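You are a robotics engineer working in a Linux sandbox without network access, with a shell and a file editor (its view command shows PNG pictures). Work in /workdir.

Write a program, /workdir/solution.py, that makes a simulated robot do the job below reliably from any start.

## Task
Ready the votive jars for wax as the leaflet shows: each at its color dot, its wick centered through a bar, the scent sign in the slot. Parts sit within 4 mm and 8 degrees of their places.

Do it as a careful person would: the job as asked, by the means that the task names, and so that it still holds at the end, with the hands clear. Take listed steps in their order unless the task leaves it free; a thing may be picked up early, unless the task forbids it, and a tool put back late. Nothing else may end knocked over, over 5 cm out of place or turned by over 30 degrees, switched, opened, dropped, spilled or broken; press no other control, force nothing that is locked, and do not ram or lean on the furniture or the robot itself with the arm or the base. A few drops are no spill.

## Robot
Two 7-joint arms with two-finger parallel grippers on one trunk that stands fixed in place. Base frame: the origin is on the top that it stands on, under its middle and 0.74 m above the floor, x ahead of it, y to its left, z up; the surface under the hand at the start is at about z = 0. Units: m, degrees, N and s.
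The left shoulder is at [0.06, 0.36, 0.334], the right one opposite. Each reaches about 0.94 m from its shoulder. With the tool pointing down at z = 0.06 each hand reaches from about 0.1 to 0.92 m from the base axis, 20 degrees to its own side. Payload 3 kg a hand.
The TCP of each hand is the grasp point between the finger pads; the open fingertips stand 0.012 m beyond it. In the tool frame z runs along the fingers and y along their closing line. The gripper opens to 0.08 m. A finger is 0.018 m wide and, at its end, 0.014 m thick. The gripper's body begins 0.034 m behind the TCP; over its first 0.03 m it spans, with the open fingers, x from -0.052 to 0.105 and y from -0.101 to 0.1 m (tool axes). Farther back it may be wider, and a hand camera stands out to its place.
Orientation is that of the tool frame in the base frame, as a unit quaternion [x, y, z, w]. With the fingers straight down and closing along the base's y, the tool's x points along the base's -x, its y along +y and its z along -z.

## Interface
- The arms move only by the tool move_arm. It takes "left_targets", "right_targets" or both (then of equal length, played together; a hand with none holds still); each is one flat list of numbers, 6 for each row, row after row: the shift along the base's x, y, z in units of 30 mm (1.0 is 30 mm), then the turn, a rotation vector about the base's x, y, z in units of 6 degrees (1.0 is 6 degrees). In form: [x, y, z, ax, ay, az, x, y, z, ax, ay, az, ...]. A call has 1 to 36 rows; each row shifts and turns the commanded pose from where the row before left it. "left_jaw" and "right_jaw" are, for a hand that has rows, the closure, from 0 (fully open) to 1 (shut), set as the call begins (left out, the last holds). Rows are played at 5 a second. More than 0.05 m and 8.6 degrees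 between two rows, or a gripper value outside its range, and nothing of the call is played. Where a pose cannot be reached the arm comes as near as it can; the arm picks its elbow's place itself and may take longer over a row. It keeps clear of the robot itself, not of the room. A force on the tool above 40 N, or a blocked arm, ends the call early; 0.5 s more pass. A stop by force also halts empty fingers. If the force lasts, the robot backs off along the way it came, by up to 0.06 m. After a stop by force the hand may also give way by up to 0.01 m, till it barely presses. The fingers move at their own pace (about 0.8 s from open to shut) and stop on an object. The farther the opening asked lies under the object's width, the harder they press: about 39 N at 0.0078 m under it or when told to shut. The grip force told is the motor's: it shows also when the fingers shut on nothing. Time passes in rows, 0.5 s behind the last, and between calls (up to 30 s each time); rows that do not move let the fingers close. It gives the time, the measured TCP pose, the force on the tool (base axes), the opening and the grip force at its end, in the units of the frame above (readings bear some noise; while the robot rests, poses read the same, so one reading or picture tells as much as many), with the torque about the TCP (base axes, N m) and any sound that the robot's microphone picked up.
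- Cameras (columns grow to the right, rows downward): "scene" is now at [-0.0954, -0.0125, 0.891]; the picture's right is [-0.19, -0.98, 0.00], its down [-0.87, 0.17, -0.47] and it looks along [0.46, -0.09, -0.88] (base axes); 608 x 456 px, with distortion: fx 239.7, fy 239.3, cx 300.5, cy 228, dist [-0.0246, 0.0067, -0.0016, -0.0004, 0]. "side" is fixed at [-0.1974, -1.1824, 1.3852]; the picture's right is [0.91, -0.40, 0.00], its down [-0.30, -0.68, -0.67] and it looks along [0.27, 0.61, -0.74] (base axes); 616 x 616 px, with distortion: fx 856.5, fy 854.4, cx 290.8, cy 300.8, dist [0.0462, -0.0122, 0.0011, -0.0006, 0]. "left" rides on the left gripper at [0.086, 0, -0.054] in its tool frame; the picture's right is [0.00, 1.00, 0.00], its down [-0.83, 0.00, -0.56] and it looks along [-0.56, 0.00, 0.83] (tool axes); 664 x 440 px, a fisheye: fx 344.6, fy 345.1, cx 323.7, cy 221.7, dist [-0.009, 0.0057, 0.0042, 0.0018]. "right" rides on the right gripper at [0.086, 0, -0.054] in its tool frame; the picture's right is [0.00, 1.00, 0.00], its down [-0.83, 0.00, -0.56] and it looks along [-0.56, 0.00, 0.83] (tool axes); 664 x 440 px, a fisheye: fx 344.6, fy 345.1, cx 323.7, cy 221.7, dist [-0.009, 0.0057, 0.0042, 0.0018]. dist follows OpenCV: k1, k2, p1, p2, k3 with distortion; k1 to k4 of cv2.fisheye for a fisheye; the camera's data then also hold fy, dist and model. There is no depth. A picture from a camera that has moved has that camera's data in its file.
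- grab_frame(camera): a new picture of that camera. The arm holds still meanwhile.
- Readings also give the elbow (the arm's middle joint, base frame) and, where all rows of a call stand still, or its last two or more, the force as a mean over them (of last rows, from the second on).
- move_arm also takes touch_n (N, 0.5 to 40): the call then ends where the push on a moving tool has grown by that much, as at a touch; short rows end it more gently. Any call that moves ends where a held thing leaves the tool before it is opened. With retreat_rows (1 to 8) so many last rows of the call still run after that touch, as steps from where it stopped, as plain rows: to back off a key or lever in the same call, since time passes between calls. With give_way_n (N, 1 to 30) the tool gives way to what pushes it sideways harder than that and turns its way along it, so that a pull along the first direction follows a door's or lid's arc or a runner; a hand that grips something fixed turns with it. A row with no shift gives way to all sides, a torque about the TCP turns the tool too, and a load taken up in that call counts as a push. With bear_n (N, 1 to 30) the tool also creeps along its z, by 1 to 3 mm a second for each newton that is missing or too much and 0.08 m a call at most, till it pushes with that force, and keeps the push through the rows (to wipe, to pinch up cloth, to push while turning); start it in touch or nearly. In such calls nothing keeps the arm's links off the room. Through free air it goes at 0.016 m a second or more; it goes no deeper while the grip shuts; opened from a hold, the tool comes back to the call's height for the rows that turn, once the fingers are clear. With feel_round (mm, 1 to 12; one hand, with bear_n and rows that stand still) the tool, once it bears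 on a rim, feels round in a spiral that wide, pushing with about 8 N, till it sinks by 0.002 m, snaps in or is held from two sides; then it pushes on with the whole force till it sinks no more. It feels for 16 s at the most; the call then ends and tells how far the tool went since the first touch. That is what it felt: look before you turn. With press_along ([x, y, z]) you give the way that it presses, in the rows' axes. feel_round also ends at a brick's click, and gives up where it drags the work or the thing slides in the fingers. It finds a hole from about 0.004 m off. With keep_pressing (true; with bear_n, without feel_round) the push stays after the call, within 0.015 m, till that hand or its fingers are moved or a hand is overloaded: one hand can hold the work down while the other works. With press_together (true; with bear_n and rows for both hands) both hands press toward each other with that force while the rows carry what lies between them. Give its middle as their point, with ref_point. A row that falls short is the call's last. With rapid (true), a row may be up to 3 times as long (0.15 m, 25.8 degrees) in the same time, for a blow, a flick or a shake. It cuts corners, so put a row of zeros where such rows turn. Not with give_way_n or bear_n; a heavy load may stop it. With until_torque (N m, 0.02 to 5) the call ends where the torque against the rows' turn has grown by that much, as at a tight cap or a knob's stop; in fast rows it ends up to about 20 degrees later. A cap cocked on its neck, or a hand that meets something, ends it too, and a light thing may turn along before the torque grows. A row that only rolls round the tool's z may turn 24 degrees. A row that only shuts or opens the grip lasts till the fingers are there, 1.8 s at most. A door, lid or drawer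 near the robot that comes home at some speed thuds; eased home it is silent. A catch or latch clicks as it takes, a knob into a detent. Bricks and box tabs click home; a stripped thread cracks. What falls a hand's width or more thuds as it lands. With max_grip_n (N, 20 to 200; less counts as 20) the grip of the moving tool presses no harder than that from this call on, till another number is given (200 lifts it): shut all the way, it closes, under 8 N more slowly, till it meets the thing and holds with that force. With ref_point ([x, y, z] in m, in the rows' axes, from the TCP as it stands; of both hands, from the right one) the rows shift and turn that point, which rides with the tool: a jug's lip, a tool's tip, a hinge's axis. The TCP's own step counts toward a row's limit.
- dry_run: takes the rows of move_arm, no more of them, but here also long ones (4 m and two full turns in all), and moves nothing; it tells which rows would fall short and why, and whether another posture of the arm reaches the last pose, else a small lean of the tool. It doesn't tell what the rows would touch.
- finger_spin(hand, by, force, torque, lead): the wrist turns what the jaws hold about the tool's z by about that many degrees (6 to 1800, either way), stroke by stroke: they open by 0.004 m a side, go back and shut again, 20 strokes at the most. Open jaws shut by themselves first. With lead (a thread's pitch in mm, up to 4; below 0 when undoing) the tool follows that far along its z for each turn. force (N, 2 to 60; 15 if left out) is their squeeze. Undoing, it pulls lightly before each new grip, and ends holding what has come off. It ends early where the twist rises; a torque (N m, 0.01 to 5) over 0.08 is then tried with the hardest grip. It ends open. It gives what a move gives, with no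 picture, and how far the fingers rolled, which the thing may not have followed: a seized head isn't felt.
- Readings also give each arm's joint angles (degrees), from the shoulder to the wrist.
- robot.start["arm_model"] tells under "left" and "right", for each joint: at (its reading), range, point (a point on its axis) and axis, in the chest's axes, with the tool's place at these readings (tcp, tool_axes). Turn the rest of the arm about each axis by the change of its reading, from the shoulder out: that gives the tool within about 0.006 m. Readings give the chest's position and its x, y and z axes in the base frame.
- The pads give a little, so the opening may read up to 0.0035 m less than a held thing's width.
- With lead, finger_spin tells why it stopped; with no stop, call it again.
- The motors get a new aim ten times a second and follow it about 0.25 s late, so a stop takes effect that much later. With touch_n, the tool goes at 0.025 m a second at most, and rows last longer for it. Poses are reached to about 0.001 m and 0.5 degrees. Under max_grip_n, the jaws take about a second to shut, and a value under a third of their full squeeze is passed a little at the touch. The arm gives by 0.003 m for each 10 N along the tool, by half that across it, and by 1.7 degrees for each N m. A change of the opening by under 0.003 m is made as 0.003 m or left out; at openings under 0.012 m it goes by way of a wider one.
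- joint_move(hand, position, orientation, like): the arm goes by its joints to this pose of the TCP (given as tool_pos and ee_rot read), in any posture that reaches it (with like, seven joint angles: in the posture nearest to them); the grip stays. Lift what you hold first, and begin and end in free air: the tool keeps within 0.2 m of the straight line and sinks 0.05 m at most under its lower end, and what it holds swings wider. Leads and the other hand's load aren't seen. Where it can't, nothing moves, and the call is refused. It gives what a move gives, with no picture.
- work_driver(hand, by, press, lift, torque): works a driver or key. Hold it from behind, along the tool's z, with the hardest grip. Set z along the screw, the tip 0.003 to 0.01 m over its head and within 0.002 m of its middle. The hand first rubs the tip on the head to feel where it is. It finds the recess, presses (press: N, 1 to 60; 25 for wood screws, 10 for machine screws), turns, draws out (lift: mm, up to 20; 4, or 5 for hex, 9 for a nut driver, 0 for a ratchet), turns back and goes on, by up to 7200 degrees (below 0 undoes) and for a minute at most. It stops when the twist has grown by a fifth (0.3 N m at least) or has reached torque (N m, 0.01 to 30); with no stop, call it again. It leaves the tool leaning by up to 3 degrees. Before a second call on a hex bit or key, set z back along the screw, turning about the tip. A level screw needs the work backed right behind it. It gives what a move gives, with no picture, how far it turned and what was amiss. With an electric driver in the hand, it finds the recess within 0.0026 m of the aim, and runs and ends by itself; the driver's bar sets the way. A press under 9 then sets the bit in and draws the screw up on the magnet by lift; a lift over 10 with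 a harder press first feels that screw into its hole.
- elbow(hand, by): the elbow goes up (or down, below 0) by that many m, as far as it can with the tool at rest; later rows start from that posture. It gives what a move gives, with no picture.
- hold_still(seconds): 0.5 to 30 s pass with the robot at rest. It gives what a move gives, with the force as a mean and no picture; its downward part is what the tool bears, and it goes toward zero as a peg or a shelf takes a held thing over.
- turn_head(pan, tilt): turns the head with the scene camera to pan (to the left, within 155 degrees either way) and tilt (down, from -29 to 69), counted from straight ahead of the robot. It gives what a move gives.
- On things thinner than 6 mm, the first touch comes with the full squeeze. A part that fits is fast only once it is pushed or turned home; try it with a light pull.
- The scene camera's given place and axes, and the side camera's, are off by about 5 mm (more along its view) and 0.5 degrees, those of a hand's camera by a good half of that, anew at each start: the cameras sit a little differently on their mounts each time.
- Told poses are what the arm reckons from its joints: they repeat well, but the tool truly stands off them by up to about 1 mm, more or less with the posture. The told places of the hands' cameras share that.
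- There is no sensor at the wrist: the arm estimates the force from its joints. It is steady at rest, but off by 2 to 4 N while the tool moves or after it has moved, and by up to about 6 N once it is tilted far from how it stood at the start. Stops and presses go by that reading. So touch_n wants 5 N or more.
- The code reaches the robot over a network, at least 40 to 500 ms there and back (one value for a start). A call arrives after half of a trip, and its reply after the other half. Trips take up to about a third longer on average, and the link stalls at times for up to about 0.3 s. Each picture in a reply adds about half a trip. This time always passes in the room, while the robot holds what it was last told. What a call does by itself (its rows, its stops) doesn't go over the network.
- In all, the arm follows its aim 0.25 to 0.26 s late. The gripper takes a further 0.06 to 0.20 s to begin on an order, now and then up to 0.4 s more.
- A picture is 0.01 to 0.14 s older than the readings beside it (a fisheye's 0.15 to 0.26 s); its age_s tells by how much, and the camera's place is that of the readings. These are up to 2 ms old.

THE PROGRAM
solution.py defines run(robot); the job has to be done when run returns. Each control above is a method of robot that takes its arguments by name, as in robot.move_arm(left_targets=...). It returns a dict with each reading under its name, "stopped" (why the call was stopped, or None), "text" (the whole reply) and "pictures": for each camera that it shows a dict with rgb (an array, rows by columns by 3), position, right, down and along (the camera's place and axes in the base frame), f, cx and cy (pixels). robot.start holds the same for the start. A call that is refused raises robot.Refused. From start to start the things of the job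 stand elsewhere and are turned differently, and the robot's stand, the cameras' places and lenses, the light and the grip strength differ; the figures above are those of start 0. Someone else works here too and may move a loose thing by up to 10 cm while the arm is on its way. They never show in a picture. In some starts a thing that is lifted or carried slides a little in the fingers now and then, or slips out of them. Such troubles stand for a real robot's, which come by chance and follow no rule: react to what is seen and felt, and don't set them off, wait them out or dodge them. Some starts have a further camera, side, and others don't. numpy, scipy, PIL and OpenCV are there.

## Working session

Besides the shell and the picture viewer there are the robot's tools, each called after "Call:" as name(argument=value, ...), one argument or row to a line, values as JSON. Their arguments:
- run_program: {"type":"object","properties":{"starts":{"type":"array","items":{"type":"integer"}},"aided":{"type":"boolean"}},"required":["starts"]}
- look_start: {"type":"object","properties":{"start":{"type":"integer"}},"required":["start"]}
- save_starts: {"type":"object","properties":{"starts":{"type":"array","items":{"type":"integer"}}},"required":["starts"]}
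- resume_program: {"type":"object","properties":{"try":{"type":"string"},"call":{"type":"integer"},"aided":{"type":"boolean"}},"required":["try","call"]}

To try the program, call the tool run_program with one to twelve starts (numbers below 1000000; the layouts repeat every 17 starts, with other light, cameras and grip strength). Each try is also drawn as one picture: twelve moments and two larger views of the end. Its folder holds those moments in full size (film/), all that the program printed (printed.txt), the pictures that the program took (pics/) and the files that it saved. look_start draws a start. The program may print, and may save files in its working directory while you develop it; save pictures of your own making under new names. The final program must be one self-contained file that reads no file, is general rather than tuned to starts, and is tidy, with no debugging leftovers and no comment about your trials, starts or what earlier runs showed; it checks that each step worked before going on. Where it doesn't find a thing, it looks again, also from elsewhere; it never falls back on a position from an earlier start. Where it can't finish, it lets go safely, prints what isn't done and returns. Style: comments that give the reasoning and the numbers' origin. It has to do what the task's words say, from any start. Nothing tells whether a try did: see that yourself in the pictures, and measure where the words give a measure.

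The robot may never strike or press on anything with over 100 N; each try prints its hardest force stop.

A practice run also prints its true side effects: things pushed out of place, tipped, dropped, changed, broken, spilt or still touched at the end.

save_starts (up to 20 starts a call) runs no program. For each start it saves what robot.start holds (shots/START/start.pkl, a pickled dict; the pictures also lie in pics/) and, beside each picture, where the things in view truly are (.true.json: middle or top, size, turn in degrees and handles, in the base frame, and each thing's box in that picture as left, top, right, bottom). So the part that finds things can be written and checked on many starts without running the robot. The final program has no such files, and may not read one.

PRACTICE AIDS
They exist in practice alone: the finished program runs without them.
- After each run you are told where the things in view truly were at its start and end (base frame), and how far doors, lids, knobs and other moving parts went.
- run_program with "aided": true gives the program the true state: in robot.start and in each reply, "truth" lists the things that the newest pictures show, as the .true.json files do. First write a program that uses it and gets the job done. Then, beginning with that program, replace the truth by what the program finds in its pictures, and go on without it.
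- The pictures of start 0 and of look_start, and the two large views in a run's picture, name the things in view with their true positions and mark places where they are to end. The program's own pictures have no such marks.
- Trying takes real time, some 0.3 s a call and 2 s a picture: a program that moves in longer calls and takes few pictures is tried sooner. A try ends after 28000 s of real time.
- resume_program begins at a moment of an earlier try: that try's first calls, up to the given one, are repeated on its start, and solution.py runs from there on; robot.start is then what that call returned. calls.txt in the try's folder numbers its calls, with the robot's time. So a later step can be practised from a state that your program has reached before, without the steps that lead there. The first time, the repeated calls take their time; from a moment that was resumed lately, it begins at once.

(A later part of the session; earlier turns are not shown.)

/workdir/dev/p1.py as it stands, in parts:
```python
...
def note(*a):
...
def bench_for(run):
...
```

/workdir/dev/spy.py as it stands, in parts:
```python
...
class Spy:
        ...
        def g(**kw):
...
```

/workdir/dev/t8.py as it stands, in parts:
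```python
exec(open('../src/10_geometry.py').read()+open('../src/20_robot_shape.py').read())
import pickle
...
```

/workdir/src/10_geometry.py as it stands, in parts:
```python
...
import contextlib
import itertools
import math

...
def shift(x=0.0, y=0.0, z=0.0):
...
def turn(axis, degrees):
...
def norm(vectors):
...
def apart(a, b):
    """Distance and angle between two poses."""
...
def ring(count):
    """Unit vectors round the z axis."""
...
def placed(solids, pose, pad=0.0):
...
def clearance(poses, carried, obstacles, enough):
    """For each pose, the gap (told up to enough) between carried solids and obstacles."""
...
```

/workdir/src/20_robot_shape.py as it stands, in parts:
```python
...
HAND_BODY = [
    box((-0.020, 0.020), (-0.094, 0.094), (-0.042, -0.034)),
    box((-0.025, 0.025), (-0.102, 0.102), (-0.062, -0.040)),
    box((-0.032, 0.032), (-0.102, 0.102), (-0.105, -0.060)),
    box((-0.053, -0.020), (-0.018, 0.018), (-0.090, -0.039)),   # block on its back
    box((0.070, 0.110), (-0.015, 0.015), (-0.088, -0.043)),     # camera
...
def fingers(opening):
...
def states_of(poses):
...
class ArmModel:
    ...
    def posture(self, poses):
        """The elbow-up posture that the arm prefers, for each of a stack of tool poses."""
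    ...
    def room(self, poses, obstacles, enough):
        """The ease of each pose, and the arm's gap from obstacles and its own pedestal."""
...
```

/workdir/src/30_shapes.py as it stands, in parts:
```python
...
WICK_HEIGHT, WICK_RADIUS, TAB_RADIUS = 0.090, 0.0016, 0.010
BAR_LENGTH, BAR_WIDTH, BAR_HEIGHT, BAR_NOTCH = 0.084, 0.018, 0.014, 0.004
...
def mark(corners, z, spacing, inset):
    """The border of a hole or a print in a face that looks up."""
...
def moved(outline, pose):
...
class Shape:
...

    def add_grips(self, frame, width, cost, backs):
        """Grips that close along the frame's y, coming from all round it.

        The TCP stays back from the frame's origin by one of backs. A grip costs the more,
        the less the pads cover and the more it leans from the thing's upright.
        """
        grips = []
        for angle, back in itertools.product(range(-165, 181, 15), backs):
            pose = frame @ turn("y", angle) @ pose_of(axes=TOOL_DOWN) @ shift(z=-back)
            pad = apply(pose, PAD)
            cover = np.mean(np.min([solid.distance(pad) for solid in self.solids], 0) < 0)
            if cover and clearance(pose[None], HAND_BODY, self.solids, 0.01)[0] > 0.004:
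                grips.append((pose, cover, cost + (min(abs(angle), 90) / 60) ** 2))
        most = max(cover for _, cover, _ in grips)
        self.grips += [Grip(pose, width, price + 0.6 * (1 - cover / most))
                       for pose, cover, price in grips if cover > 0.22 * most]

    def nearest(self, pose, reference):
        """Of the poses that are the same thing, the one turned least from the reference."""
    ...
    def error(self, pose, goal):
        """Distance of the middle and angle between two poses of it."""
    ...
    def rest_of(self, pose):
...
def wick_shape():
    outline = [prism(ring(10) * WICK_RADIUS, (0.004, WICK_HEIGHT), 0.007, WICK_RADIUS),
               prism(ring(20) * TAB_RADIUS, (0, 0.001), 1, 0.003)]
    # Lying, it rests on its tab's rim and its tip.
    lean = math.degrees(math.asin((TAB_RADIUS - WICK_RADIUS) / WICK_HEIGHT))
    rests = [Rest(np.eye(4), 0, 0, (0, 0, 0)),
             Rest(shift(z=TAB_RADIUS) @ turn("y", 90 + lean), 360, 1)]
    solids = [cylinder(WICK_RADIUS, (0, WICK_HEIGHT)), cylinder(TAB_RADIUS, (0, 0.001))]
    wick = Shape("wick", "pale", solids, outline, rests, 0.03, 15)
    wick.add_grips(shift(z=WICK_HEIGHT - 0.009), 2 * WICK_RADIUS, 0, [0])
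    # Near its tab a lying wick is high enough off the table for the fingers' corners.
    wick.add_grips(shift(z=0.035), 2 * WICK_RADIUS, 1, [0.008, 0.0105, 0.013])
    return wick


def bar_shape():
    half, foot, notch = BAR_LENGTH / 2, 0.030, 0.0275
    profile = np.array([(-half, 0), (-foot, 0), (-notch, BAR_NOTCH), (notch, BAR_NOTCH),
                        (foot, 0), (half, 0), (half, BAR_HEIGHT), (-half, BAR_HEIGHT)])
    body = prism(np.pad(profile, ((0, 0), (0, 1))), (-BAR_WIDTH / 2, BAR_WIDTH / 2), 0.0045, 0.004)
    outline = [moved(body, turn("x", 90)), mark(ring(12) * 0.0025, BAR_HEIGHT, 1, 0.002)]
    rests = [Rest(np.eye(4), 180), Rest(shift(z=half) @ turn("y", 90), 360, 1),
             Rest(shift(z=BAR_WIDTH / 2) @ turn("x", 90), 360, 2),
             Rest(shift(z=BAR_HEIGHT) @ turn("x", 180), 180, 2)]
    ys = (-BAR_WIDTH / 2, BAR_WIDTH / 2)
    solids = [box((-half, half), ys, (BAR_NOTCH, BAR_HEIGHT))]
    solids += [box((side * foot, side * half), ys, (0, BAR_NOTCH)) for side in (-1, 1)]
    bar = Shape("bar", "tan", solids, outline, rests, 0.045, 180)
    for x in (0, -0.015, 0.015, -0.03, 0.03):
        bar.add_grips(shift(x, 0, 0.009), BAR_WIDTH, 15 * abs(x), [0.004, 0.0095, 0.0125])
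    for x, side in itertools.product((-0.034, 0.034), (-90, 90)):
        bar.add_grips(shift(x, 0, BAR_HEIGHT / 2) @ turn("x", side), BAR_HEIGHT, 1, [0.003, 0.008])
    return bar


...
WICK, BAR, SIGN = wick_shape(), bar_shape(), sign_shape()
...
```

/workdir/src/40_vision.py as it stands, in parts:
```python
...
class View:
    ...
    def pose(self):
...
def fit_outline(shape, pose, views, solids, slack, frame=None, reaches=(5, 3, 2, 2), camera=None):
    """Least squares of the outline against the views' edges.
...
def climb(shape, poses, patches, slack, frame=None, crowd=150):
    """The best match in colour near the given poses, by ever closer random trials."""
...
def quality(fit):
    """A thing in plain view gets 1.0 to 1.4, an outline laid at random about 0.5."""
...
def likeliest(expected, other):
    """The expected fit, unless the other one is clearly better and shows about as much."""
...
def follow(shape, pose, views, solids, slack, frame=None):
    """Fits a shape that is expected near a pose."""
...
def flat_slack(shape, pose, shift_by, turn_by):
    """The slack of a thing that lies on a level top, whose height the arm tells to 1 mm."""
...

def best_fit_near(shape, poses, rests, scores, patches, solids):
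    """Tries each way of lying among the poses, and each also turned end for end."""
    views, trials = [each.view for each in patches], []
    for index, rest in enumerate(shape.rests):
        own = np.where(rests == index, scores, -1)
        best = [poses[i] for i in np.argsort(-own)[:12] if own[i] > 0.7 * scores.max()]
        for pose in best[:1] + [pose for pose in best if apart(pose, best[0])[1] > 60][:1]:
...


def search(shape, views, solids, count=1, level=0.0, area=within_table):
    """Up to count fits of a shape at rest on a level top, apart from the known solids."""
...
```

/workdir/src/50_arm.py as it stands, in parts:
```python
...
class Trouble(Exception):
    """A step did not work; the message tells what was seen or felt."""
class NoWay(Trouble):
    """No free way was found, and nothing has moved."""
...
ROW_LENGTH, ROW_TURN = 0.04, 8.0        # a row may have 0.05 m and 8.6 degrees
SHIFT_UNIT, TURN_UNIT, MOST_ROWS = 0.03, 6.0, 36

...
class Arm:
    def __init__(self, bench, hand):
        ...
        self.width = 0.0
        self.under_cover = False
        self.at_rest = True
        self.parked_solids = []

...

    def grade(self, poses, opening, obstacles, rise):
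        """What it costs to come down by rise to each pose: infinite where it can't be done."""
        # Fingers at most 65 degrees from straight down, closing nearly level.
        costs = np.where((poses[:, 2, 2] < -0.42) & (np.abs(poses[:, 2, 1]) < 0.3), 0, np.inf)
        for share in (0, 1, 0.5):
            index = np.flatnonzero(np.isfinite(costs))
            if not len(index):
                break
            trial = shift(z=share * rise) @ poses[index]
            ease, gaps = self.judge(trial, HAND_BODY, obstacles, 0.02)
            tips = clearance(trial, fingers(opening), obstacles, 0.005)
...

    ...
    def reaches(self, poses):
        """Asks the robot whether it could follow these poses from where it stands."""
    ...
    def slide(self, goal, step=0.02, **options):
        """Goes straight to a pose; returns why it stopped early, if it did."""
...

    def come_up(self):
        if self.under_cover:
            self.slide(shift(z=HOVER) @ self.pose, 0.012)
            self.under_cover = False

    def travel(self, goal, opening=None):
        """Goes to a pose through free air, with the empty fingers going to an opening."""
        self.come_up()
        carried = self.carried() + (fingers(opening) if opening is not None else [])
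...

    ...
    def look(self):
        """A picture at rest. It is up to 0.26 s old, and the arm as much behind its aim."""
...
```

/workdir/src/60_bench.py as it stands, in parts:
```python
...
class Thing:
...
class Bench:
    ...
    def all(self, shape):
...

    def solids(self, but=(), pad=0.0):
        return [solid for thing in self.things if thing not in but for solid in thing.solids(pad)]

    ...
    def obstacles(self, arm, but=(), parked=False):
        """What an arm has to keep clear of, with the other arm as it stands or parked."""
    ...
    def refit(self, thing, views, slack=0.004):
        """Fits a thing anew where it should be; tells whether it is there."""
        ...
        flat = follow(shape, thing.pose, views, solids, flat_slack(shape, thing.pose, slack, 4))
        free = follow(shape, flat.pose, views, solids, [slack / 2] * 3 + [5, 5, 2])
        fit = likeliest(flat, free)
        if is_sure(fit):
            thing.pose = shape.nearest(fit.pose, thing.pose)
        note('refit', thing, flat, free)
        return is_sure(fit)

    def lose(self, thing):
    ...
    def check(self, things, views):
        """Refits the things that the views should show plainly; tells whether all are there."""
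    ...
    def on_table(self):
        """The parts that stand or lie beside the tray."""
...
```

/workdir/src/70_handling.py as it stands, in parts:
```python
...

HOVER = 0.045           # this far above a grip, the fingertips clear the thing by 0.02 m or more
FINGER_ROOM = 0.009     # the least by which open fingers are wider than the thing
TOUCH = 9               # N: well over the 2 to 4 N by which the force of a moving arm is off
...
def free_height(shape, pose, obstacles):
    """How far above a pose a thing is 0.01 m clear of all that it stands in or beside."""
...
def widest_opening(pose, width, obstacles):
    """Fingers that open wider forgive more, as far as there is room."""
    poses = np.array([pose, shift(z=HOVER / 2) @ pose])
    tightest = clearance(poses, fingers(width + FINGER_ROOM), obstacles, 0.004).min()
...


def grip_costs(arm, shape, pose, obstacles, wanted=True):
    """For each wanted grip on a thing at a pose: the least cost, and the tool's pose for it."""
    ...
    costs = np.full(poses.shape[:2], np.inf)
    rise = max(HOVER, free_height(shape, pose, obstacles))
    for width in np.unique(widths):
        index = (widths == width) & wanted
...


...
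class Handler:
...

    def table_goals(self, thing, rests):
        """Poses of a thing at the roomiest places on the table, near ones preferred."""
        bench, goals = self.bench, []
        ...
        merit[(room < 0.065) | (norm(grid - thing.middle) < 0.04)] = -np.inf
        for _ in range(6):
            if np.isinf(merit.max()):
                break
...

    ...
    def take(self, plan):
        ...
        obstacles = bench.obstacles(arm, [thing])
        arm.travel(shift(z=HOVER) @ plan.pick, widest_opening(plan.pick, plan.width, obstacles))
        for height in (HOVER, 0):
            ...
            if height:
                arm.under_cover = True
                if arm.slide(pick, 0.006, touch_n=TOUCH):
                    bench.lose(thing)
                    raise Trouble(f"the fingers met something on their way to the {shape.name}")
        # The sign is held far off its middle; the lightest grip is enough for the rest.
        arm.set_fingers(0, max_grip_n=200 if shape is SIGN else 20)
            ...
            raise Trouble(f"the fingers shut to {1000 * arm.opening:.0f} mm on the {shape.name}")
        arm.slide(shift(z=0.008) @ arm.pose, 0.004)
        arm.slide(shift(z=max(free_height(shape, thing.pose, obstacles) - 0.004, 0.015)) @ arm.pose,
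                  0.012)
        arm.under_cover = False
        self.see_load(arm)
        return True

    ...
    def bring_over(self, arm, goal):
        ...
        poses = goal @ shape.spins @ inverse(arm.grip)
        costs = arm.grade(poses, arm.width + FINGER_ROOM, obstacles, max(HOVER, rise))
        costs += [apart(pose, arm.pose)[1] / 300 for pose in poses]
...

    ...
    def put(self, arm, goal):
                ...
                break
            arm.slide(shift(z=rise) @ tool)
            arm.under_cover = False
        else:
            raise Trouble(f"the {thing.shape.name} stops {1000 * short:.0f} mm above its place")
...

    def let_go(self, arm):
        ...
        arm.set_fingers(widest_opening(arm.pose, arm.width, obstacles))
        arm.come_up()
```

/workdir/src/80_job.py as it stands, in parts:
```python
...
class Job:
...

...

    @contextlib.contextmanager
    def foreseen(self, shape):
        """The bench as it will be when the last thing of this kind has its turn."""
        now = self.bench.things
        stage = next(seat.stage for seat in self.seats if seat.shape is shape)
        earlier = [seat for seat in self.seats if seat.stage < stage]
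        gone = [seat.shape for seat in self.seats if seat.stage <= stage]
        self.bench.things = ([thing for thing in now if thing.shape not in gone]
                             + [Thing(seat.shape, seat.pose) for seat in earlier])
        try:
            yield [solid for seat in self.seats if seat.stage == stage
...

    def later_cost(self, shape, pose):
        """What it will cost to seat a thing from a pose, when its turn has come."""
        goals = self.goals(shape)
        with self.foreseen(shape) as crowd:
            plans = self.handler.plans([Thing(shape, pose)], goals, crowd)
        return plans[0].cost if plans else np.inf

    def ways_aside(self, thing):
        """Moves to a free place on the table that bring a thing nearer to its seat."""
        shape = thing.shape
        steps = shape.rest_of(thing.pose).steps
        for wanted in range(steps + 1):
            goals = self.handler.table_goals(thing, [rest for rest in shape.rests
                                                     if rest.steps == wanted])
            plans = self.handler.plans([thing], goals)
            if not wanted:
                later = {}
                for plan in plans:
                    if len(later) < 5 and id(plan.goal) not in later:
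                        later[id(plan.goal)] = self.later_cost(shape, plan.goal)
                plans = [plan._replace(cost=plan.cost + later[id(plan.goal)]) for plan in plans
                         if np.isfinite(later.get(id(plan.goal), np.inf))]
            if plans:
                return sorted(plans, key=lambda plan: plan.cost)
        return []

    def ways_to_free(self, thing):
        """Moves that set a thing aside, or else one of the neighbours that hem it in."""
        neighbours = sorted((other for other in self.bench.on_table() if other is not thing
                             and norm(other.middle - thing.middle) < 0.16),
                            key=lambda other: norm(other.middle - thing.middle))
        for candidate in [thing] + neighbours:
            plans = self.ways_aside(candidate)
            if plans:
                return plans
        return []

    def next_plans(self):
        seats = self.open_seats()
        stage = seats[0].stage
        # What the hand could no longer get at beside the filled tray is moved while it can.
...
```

View /workdir/v/m.png

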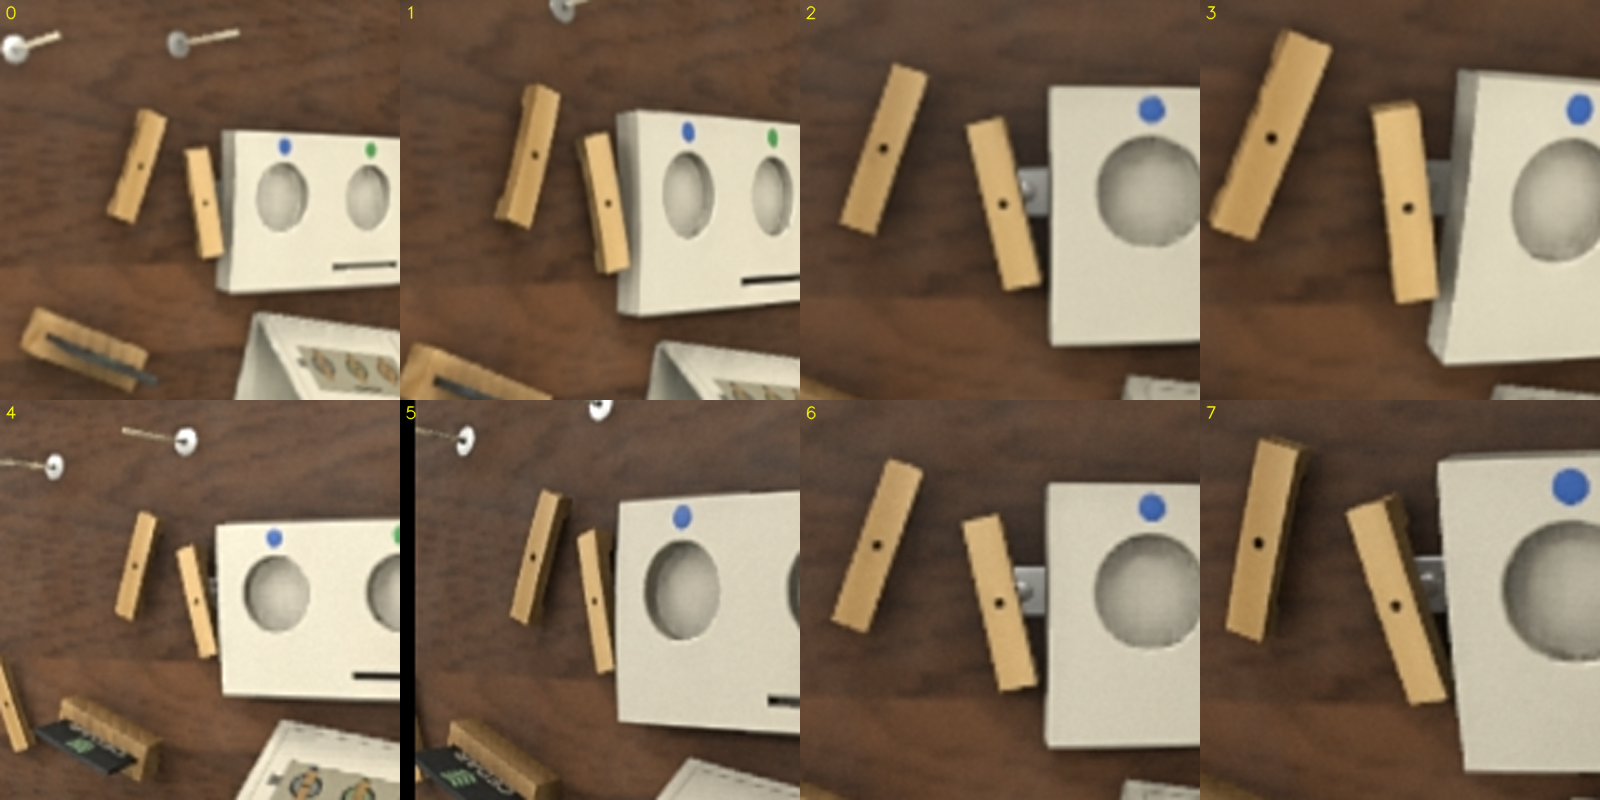

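```bash
cd /workdir/dev; cat > p3.py <<'E'
from p1 import *
job=bench_for('009_start0'); b=job.bench
t=min(b.all(WICK),key=lambda t:t.pose[2,2]); print(t.pose)
b.things=[x for x in b.things if x.shape is not WICK or x is t]
P=(t.pose@WICK.spins@np.array([g.pose for g in WICK.grips])[:,None]).reshape(-1,4,4)
P=P[(P[:,2,2]<-0.42)&(np.abs(P[:,2,1])<0.3)]
for arm in b.arms:
    ob=b.obstacles(arm,[t],parked=True)
    tips=clearance(P,fingers(0.0122),ob,0.005)
    ease,gaps=arm.model.room(P,ob,0.03); hand=clearance(P,HAND_BODY,ob+arm.model.pedestal,0.03)
    po=arm.model.posture(P)
    print(arm.hand)
    for i in np.flatnonzero((tips>0.0003)&(ease>-1.5)): print('  ',states_of(P[i])[0],f'tips {tips[i]*1000:.1f} ease {ease[i]:.2f} armgap {gaps[i]*1000:.0f} hand {hand[i]*1000:.0f} twist {po["twist"][i]:.0f}')
E
python3 p3.py
```

```text
[[-0.089  0.315  0.945  0.151]
 [ 0.028  0.949 -0.313 -0.387]
 [-0.996 -0.002 -0.093  0.011]
 [ 0.     0.     0.     1.   ]]
left
   [  0.174  -0.394   0.015 -18.196 -54.641   0.173] tips 1.1 ease -0.76 armgap -83 hand -25 twist 126
   [  0.178  -0.396   0.016 -18.255 -39.641   0.13 ] tips 1.0 ease -0.18 armgap -37 hand -15 twist 111
   [  0.176  -0.395   0.018 -18.255 -39.641   0.13 ] tips 2.9 ease -0.18 armgap -38 hand -15 twist 111
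   [  0.181  -0.397   0.015 -18.292 -24.641   0.11 ] tips 0.5 ease 0.61 armgap -29 hand -14 twist 92
   [  0.18   -0.396   0.017 -18.292 -24.641   0.11 ] tips 2.7 ease 0.60 armgap -29 hand -15 twist 92
   [  0.179  -0.396   0.02  -18.292 -24.641   0.11 ] tips 5.0 ease 0.60 armgap -29 hand -16 twist 92
   [  0.183  -0.397   0.016 -18.321  -9.641   0.102] tips 2.4 ease 0.40 armgap -54 hand -25 twist 72
   [  0.182  -0.397   0.018 -18.321  -9.641   0.102] tips 4.9 ease 0.41 armgap -54 hand -23 twist 72
   [  0.185  -0.398   0.016 -18.347   5.359   0.101] tips 3.0 ease -0.05 armgap -52 hand -38 twist 58
   [  0.185  -0.398   0.018 -18.347   5.359   0.101] tips 5.0 ease -0.05 armgap -52 hand -38 twist 58
   [  0.184  -0.401   0.018 -18.347   5.359 -14.899] tips 0.5 ease -1.05 armgap -66 hand -40 twist 63
   [  0.186  -0.395   0.018 -18.347   5.359  15.101] tips 0.4 ease 0.77 armgap -31 hand -39 twist 46
   [  0.187  -0.399   0.015 -18.375  20.358   0.107] tips 1.0 ease -0.63 armgap -7 hand -23 twist 53
   [  0.187  -0.399   0.018 -18.375  20.358   0.107] tips 3.3 ease -0.64 armgap -6 hand -22 twist 53
   [  0.19   -0.4     0.016 -18.409  35.358   0.123] tips 1.4 ease -1.31 armgap 30 hand 4 twist 50
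   [  0.191  -0.4     0.018 -18.409  35.358   0.123] tips 3.5 ease -1.32 armgap 30 hand 5 twist 50
   [  0.19   -0.4     0.016 161.591 -35.358  -0.123] tips 1.4 ease -1.31 armgap 30 hand -12 twist -130
   [  0.191  -0.4     0.018 161.591 -35.358  -0.123] tips 3.5 ease -1.32 armgap 30 hand -10 twist -130
   [  0.187  -0.399   0.015 161.625 -20.358  -0.107] tips 1.0 ease -0.63 armgap -7 hand 17 twist -127
   [  0.187  -0.399   0.018 161.625 -20.358  -0.107] tips 3.3 ease -0.64 armgap -6 hand 20 twist -127
   [  0.185  -0.398   0.016 161.653  -5.359  -0.101] tips 3.0 ease -0.05 armgap -52 hand 2 twist -122
   [  0.186  -0.395   0.018 161.653  -5.359 -15.101] tips 0.4 ease 0.77 armgap -31 hand 3 twist -134
   [  0.185  -0.398   0.018 161.653  -5.359  -0.101] tips 5.0 ease -0.05 armgap -52 hand 3 twist -122
   [  0.184  -0.401   0.018 161.653  -5.359  14.899] tips 0.5 ease -1.05 armgap -66 hand 3 twist -117
   [  0.183  -0.397   0.016 161.679   9.641  -0.102] tips 2.4 ease 0.40 armgap -54 hand -12 twist -108
   [  0.182  -0.397   0.018 161.679   9.641  -0.102] tips 4.9 ease 0.41 armgap -54 hand -12 twist -108
   [  0.181  -0.397   0.015 161.708  24.641  -0.11 ] tips 0.5 ease 0.64 armgap -29 hand -14 twist -88
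   [  0.18   -0.396   0.017 161.708  24.641  -0.11 ] tips 2.7 ease 0.66 armgap -29 hand -15 twist -88
   [  0.179  -0.396   0.02  161.708  24.641  -0.11 ] tips 5.0 ease 0.67 armgap -29 hand -16 twist -88
   [  0.178  -0.396   0.016 161.745  39.641  -0.13 ] tips 1.0 ease 0.70 armgap -37 hand -15 twist -69
   [  0.176  -0.395   0.018 161.745  39.641  -0.13 ] tips 2.9 ease 0.72 armgap -38 hand -15 twist -69
   [  0.174  -0.394   0.015 161.804  54.641  -0.173] tips 1.1 ease 0.67 armgap -83 hand -25 twist -54
right
   [  0.174  -0.394   0.015 -18.196 -54.641   0.173] tips 1.1 ease -1.22 armgap -85 hand -20 twist -126
   [  0.185  -0.398   0.016 -18.347   5.359   0.101] tips 3.0 ease -1.00 armgap 30 hand -33 twist 120
   [  0.185  -0.398   0.018 -18.347   5.359   0.101] tips 5.0 ease -1.07 armgap 30 hand -33 twist 129
   [  0.184  -0.401   0.018 -18.347   5.359 -14.899] tips 0.5 ease -0.79 armgap -5 hand -35 twist 99
   [  0.186  -0.395   0.018 -18.347   5.359  15.101] tips 0.4 ease -0.79 armgap -7 hand -34 twist -99
   [  0.187  -0.399   0.015 -18.375  20.358   0.107] tips 1.0 ease -1.34 armgap -10 hand -18 twist 23
   [  0.187  -0.399   0.018 -18.375  20.358   0.107] tips 3.3 ease -1.44 armgap -5 hand -17 twist 17
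   [  0.19   -0.4     0.016 -18.409  35.358   0.123] tips 1.4 ease -0.48 armgap 30 hand 9 twist 0
   [  0.191  -0.4     0.018 -18.409  35.358   0.123] tips 3.5 ease -0.47 armgap 30 hand 10 twist 0
   [  0.193  -0.401   0.016 -18.459  50.358   0.157] tips 1.6 ease 0.76 armgap 30 hand 0 twist -0
   [  0.193  -0.401   0.016 161.541 -50.358  -0.157] tips 1.6 ease -0.40 armgap 30 hand -41 twist 180
   [  0.185  -0.398   0.016 161.653  -5.359  -0.101] tips 3.0 ease -1.00 armgap 30 hand 7 twist -60
   [  0.186  -0.395   0.018 161.653  -5.359 -15.101] tips 0.4 ease -0.79 armgap -7 hand 8 twist 81
   [  0.185  -0.398   0.018 161.653  -5.359  -0.101] tips 5.0 ease -1.07 armgap 30 hand 8 twist -51
   [  0.184  -0.401   0.018 161.653  -5.359  14.899] tips 0.5 ease -0.79 armgap -5 hand 8 twist -81
   [  0.174  -0.394   0.015 161.804  54.641  -0.173] tips 1.1 ease -1.22 armgap -85 hand -20 twist 54
```

```bash
cd /workdir; python3 - <<'E'
p='src/30_shapes.py'; s=open(p).read()
s=s.replace("def add_grips(self, frame, width, cost, backs):","def add_grips(self, frame, width, cost, backs, step=15):")
s=s.replace("itertools.product(range(-165, 181, 15), backs)","itertools.product(range(step - 180, 181, step), backs)")
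s=s.replace('''    # Near its tab a lying wick is high enough off the table for the fingers' corners.
    wick.add_grips(shift(z=0.035), 2 * WICK_RADIUS, 1, [0.008, 0.0105, 0.013])
''','''    # About its middle a lying wick is high enough off the table for the fingers' corners.
    wick.add_grips(shift(z=0.048), 2 * WICK_RADIUS, 1, [0.009, 0.0105, 0.012], step=10)
''')
s=s.replace("for x in (0, -0.015, 0.015, -0.03, 0.03):","for x in (0, -0.014, 0.014, -0.026, 0.026, -0.036, 0.036):")
s=s.replace('''    outline = [moved(body, turn("x", 90)), mark(ring(12) * 0.0025, BAR_HEIGHT, 1, 0.002)]
''','''    # The hole is 5 mm wide on top, and sunk to 12 mm underneath.
    outline = [moved(body, turn("x", 90)), mark(ring(12) * 0.0025, BAR_HEIGHT, 1, 0.002),
               moved(mark(ring(16) * 0.006, -BAR_NOTCH, 1, 0.002), turn("x", 180))]
''')
open(p,'w').write(s)

p='src/40_vision.py'; s=open(p).read()
a=s.index("def best_fit_near("); b=s.index("def search(")
s=s[:a]+'''def settled(shape, flat, views, solids, slack):
    """The fit of a thing that lies level, or one that leans if that is clearly better."""
    return likeliest(flat, follow(shape, flat.pose, views, solids, [slack / 2] * 3 + [5, 5, 2]))


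def best_fit_near(shape, poses, rests, scores, patches, solids):
    """Tries each way of lying among the poses, the usual one first, and each end for end."""
    views, fits = [each.view for each in patches], []
    reach = max(0.004, shape.spot_size / 15)
    for index in range(len(shape.rests)):
        own = np.where(rests == index, scores, -1)
        best = [poses[i] for i in np.argsort(-own)[:12] if own[i] > 0.7 * scores.max()]
        trials = []
        for pose in best[:1] + [pose for pose in best if apart(pose, best[0])[1] > 60][:1]:
            slack = flat_slack(shape, pose, reach, 8)
            trials.append(fit_outline(shape, climb(shape, pose[None], patches, slack, crowd=60),
                                      views, solids, slack))
        if trials:
            fit = max(trials, key=evidence)
            may_lean = shape.grips and 0.6 < quality(fit) < 1.15
            fits.append(settled(shape, fit, views, solids, reach) if may_lean else fit)
    return functools.reduce(likeliest, fits)


'''+s[b:]
open(p,'w').write(s)
p='src/10_geometry.py'; s=open(p).read()
s=s.replace("import itertools\n","import functools\nimport itertools\n")
open(p,'w').write(s)
p='src/60_bench.py'; s=open(p).read()
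s=s.replace('''        free = follow(shape, flat.pose, views, solids, [slack / 2] * 3 + [5, 5, 2])
        fit = likeliest(flat, free)
''','''        fit = settled(shape, flat, views, solids, slack)
''').replace("note('refit', thing, flat, free)","note('refit', thing, flat, '' if fit is flat else fit)")
s=s.replace('''    def solids(self, but=(), pad=0.0):''','''    @contextlib.contextmanager
    def imagining(self, things):
        """For planning ahead: as if these were the things on the table."""
        real, self.things = self.things, things
        try:
            yield
        finally:
            self.things = real

    def solids(self, but=(), pad=0.0):''')
open(p,'w').write(s)

p='src/50_arm.py'; s=open(p).read()
s=s.replace('''        """What it costs to come down by rise to each pose: infinite where it can't be done."""''','''        """What it costs to work at each pose: infinite where it can't be done.

        An empty hand comes and goes along its fingers; a load goes straight up or down by rise.
        """''')
s=s.replace('''        for share in (0, 1, 0.5):
            index = np.flatnonzero(np.isfinite(costs))
            if not len(index):
                break
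            trial = shift(z=share * rise) @ poses[index]
''','''        for up, back in ((0, 0), (0, HOVER), (rise, 0), (0, HOVER / 2), (rise / 2, 0)):
            index = np.flatnonzero(np.isfinite(costs))
            if not len(index):
                break
            trial = shift(z=up) @ poses[index] @ shift(z=-back)
''')
s=s.replace('''SHIFT_UNIT, TURN_UNIT,''','''HOVER = 0.05            # this far back from a grip, the fingertips are clear of the thing
SHIFT_UNIT, TURN_UNIT,''')
s=s.replace("        self.under_cover = False\n        self.at_rest","        self.way_out = None                 # from among things, the pose in free air\n        self.at_rest")
s=s.replace('''    def come_up(self):
        if self.under_cover:
            self.slide(shift(z=HOVER) @ self.pose, 0.012)
            self.under_cover = False
''','''    def come_out(self):
        if self.way_out is not None:
            self.slide(self.way_out, 0.012)
            self.way_out = None
''').replace("self.come_up()","self.come_out()")
open(p,'w').write(s)

p='src/70_handling.py'; s=open(p).read()
s=s.replace("HOVER = 0.045           # this far above a grip, the fingertips clear the thing by 0.02 m or more\n","")
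s=s.replace("poses = np.array([pose, shift(z=HOVER / 2) @ pose])","poses = np.array([pose @ shift(z=-HOVER * share) for share in (0, 0.3, 0.6, 1)])")
s=s.replace("    rise = max(HOVER, free_height(shape, pose, obstacles))\n","    rise = free_height(shape, pose, obstacles)\n")
s=s.replace("obstacles, max(HOVER, rise))","obstacles, rise)")
s=s.replace('''    def table_goals(self, thing, rests):
        """Poses of a thing at the roomiest places on the table, near ones preferred."""''','''    def can_take(self, thing):
        return any(np.isfinite(grip_costs(arm, thing.shape, thing.pose, self.bench.obstacles(
            arm, [thing], parked=True))[0]).any() for arm in self.bench.arms)

    def table_goals(self, thing, rests, avoid=()):
        """Poses of a thing at the roomiest places on the table, near ones preferred."""''')
s=s.replace('''        for _ in range(6):
            if np.isinf(merit.max()):''','''        for other in avoid:
            merit[norm(grid - other.middle) < 0.2] = -np.inf
        for _ in range(6):
            if np.isinf(merit.max()):''')
a=s.index("        arm.travel(shift(z=HOVER) @ plan.pick"); b=s.index("        # The sign is held far off")
s=s[:a]+'''        rise = free_height(shape, planned, obstacles)
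        arm.travel(plan.pick @ shift(z=-HOVER), widest_opening(plan.pick, plan.width, obstacles))
        if not arm.reaches(np.array([plan.pick, shift(z=rise) @ plan.pick])):
            raise NoWay(f"the {arm.hand} arm would fall short of the {shape.name}")
        for back in (HOVER, 0):
            view = arm.look()
            seen = bench.refit(thing, [view])
            if not seen:
                bench.lose(thing)
            others = [other for other in bench.on_table() if back and other is not thing]
            distance, angle = shape.error(thing.pose, planned)
            if not (bench.check(others, [view]) and seen) or distance > 0.006 or angle > 8:
                return False
            pick = shape.nearest(thing.pose, planned) @ grip
            if apart(arm.pose, pick @ shift(z=-back))[0] > 0.002:
                arm.slide(pick @ shift(z=-back))
            if back:
                arm.way_out = arm.pose
                if arm.slide(pick, 0.006, touch_n=TOUCH) and apart(arm.pose, pick)[0] > 0.005:
                    bench.lose(thing)
                    raise Trouble(f"the fingers met something on their way to the {shape.name}")
'''+s[b:]
s=s.replace('''        arm.slide(shift(z=0.008) @ arm.pose, 0.004)
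        arm.slide(shift(z=max(free_height(shape, thing.pose, obstacles) - 0.004, 0.015)) @ arm.pose,
                  0.012)
        arm.under_cover = False
''','''        arm.way_out = None
        arm.slide(shift(z=rise) @ arm.pose, 0.006)
''')
s=s.replace("        arm.under_cover = True\n        for depth","        arm.way_out = shift(z=rise) @ tool\n        for depth")
s=s.replace("            arm.slide(shift(z=rise) @ tool)\n            arm.under_cover = False\n","            arm.come_out()\n")
s=s.replace("        arm.come_up()\n","        arm.way_out = arm.pose @ shift(z=-HOVER)\n        arm.come_out()\n")
open(p,'w').write(s)

p='src/80_job.py'; s=open(p).read()
a=s.index("    @contextlib.contextmanager"); b=s.index("    def next_plans(")
s=s[:a]+'''    def later_cost(self, shape, pose):
        """What it will cost to seat a thing from a pose, if it is the last of its stage."""
        goals = self.goals(shape)
        stage = next(seat.stage for seat in self.seats if seat.shape is shape)
        gone = [seat.shape for seat in self.seats if seat.stage <= stage]
        things = [thing for thing in self.bench.things if thing.shape not in gone]
        things += [Thing(seat.shape, seat.pose) for seat in self.seats if seat.stage < stage]
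        crowd = [solid for seat in self.seats if seat.stage == stage
                 for solid in placed(seat.shape.solids, seat.pose)]
        with self.bench.imagining(things):
            plans = self.handler.plans([Thing(shape, pose)], goals, crowd)
        return plans[0].cost if plans else np.inf

    def ways_aside(self, thing, avoid=()):
        """Moves to a free place on the table that bring a thing nearer to its seat."""
        shape = thing.shape
        for steps in range(shape.rest_of(thing.pose).steps + 1):
            rests = [rest for rest in shape.rests if rest.steps == steps]
            plans = self.handler.plans([thing], self.handler.table_goals(thing, rests, avoid))
            if not steps:
                later = {}
                for plan in plans:
                    if len(later) < 5 and id(plan.goal) not in later:
                        later[id(plan.goal)] = self.later_cost(shape, plan.goal)
                plans = [plan._replace(cost=plan.cost + later[id(plan.goal)]) for plan in plans
                         if np.isfinite(later.get(id(plan.goal), np.inf))]
            if plans:
                return sorted(plans, key=lambda plan: plan.cost)
        return []

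    def ways_to_free(self, thing):
        """Moves that set a thing aside, or else one of the neighbours that hem it in."""
        bench = self.bench
        neighbours = sorted((other for other in bench.on_table() if other is not thing
                             and norm(other.middle - thing.middle) < 0.2),
                            key=lambda other: norm(other.middle - thing.middle))
        for count in range(len(neighbours) + 1):
            with bench.imagining([each for each in bench.things if each not in neighbours[:count]]):
                is_free = self.handler.can_take(thing)
            if is_free and not count:
                return self.ways_aside(thing)
            for other in reversed(neighbours[:count] if is_free else []):
                plans = self.ways_aside(other, [thing])
                if plans:
                    return plans
        return []

'''+s[b:]
s=s.replace("arm.come_up()","arm.come_out()")
open(p,'w').write(s)
E
dev/build.sh; cd dev; python3 p1.py 009_start0 008_start10 008_start1 008_start7 008_start9 008_start11 008_start12
```

```text
009_start0 14
    later wick [ 0.193 -0.401  0.007] inf
  green jar 0.07 left  at [0.488 0.254 0.05 ] yaw -15 pitch 15  10s
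  amber jar 0.07 left  at [0.437 0.101 0.052] yaw -30 pitch 15  11s
  blue jar  0.32 left  at [0.238 0.131 0.052] yaw -45 pitch 30  12s
  wick      0.18 left  at [ 0.215 -0.282  0.081] yaw -105 pitch 0  16s
  wick      0.60 left  at [ 0.319 -0.404  0.082] yaw -30 pitch -30  18s
  STUCK ['wick in the amber jar', 'bar on the amber jar', 'bar on the green jar', 'bar on the blue jar', 'sign in the slot']
008_start10 13
    later bar [0.352 0.008 0.011] inf
  green jar 0.15 left  at [0.391 0.57  0.049] yaw 30 pitch 15  13s
  blue jar  0.28 left  at [0.198 0.579 0.05 ] yaw 60 pitch 30  14s
  amber jar 0.66 left  at [0.24  0.4   0.051] yaw 15 pitch 45  15s
  wick      0.20 left  at [ 0.239 -0.152  0.08 ] yaw -75 pitch 15  20s
  wick      0.20 left  at [ 0.228 -0.011  0.08 ] yaw -60 pitch 15  23s
  wick      0.38 left  at [0.129 0.01  0.08 ] yaw -15 pitch 30  25s
  bar       0.75 left  at [ 0.438 -0.214  0.023] yaw -161 pitch 15  27s
  bar       0.82 left  at [ 0.352 -0.062  0.018] yaw -19 pitch 15  28s
  STUCK ['bar on the blue jar', 'sign in the slot']
008_start1 13
  green jar 0.07 left  at [0.516 0.101 0.052] yaw -30 pitch 15  9s
  amber jar 0.08 left  at [ 0.168 -0.033  0.05 ] yaw -60 pitch 15  11s
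  blue jar  0.76 right at [0.106 0.156 0.051] yaw -0 pitch 30  11s
  wick      0.20 right at [ 0.38  -0.515  0.081] yaw -30 pitch 15  15s
  wick      0.67 right at [ 0.22  -0.456  0.08 ] yaw -30 pitch 45  18s
  wick      1.31 right at [ 0.183 -0.388  0.079] yaw -15 pitch 60  19s
  bar       0.75 right at [ 0.487 -0.372  0.021] yaw 22 pitch 15  20s
  bar       1.00 right at [ 0.572 -0.546  0.018] yaw -79 pitch 15  21s
  bar       2.73 right at [ 0.329 -0.462  0.019] yaw 14 pitch 30  21s
  sign      2.44 right at [ 0.466 -0.523  0.072] yaw 97 pitch -30  22s
008_start7 13
  amber jar 0.02 right at [0.405 0.288 0.05 ] yaw 60 pitch -0  14s
  blue jar  0.07 right at [0.235 0.269 0.049] yaw 75 pitch 15  15s
  green jar 0.71 left  at [0.39  0.381 0.049] yaw -0 pitch 15  16s
  wick      0.20 left  at [ 0.253 -0.141  0.078] yaw -75 pitch 15  20s
  wick      0.20 left  at [ 0.308 -0.258  0.081] yaw -60 pitch 15  23s
  wick      0.26 left  at [ 0.14  -0.188  0.078] yaw -90 pitch 15  25s
  bar       0.70 left  at [0.641 0.616 0.022] yaw 95 pitch 15  26s
  bar       0.72 left  at [ 0.322 -0.195  0.019] yaw -145 pitch 15  27s
  bar       0.89 left  at [ 0.397 -0.298  0.02 ] yaw -25 pitch -15  28s
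  sign      1.96 right at [ 0.48 -0.18  0.07] yaw 117 pitch 15  28s
008_start9 13
    later sign [ 0.531 -0.247  0.038] 3.01
  green jar 0.07 right at [0.349 0.212 0.049] yaw 60 pitch 15  13s
  amber jar 0.07 right at [0.203 0.074 0.051] yaw 75 pitch 15  14s
  blue jar  0.64 right at [0.059 0.193 0.051] yaw 150 pitch -30  15s
  wick      0.20 right at [ 0.371 -0.226  0.082] yaw 30 pitch 15  19s
  wick      0.33 right at [ 0.302 -0.243  0.081] yaw 30 pitch 30  23s
  wick      0.58 left  at [ 0.232 -0.275  0.08 ] yaw -60 pitch -0  24s
  bar       0.78 left  at [ 0.245 -0.156  0.022] yaw -110 pitch 15  26s
  bar       0.90 left  at [ 0.32  -0.341  0.021] yaw -36 pitch -15  27s
  bar       1.31 right at [ 0.44  -0.427  0.021] yaw 14 pitch 15  27s
  sign      3.01 right at [ 0.545 -0.277  0.072] yaw 115 pitch -30  28s
008_start11 13
  amber jar 0.07 right at [0.259 0.135 0.051] yaw 75 pitch 15  14s
  green jar 0.14 right at [0.298 0.303 0.052] yaw 135 pitch 15  15s
  blue jar  0.49 right at [0.098 0.207 0.051] yaw -30 pitch 30  15s
  wick      0.33 right at [ 0.31  -0.407  0.082] yaw -15 pitch 30  20s
  wick      0.56 left  at [ 0.241 -0.262  0.081] yaw -75 pitch 0  23s
  wick      0.29 left  at [ 0.244 -0.341  0.081] yaw 15 pitch 15  25s
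  bar       0.71 left  at [ 0.335 -0.326  0.022] yaw -37 pitch -0  26s
  bar       1.25 left  at [ 0.161 -0.189  0.023] yaw -160 pitch 15  28s
  bar       1.40 right at [ 0.268 -0.504  0.021] yaw -27 pitch 30  28s
  sign      1.45 right at [ 0.447 -0.344  0.072] yaw 80 pitch 15  28s
008_start12 13
  green jar 0.28 left  at [0.377 0.554 0.049] yaw 30 pitch 30  13s
  amber jar 0.28 left  at [0.287 0.527 0.05 ] yaw 30 pitch 30  14s
  blue jar  0.62 left  at [0.168 0.523 0.051] yaw 45 pitch 45  14s
  wick      0.20 left  at [ 0.157 -0.056  0.079] yaw -75 pitch 15  19s
  wick      0.28 left  at [0.221 0.067 0.079] yaw -60 pitch 15  22s
  wick      0.37 left  at [0.142 0.056 0.08 ] yaw -15 pitch 30  24s
  bar       0.64 left  at [ 0.355 -0.026  0.02 ] yaw -23 pitch 15  25s
  bar       1.89 right at [ 0.45  -0.057  0.019] yaw 156 pitch 30  26s
  bar       2.41 left  at [0.303 0.066 0.019] yaw -175 pitch 30  27s
  sign      1.46 left  at [ 0.533 -0.009  0.073] yaw -105 pitch 15  28s
```

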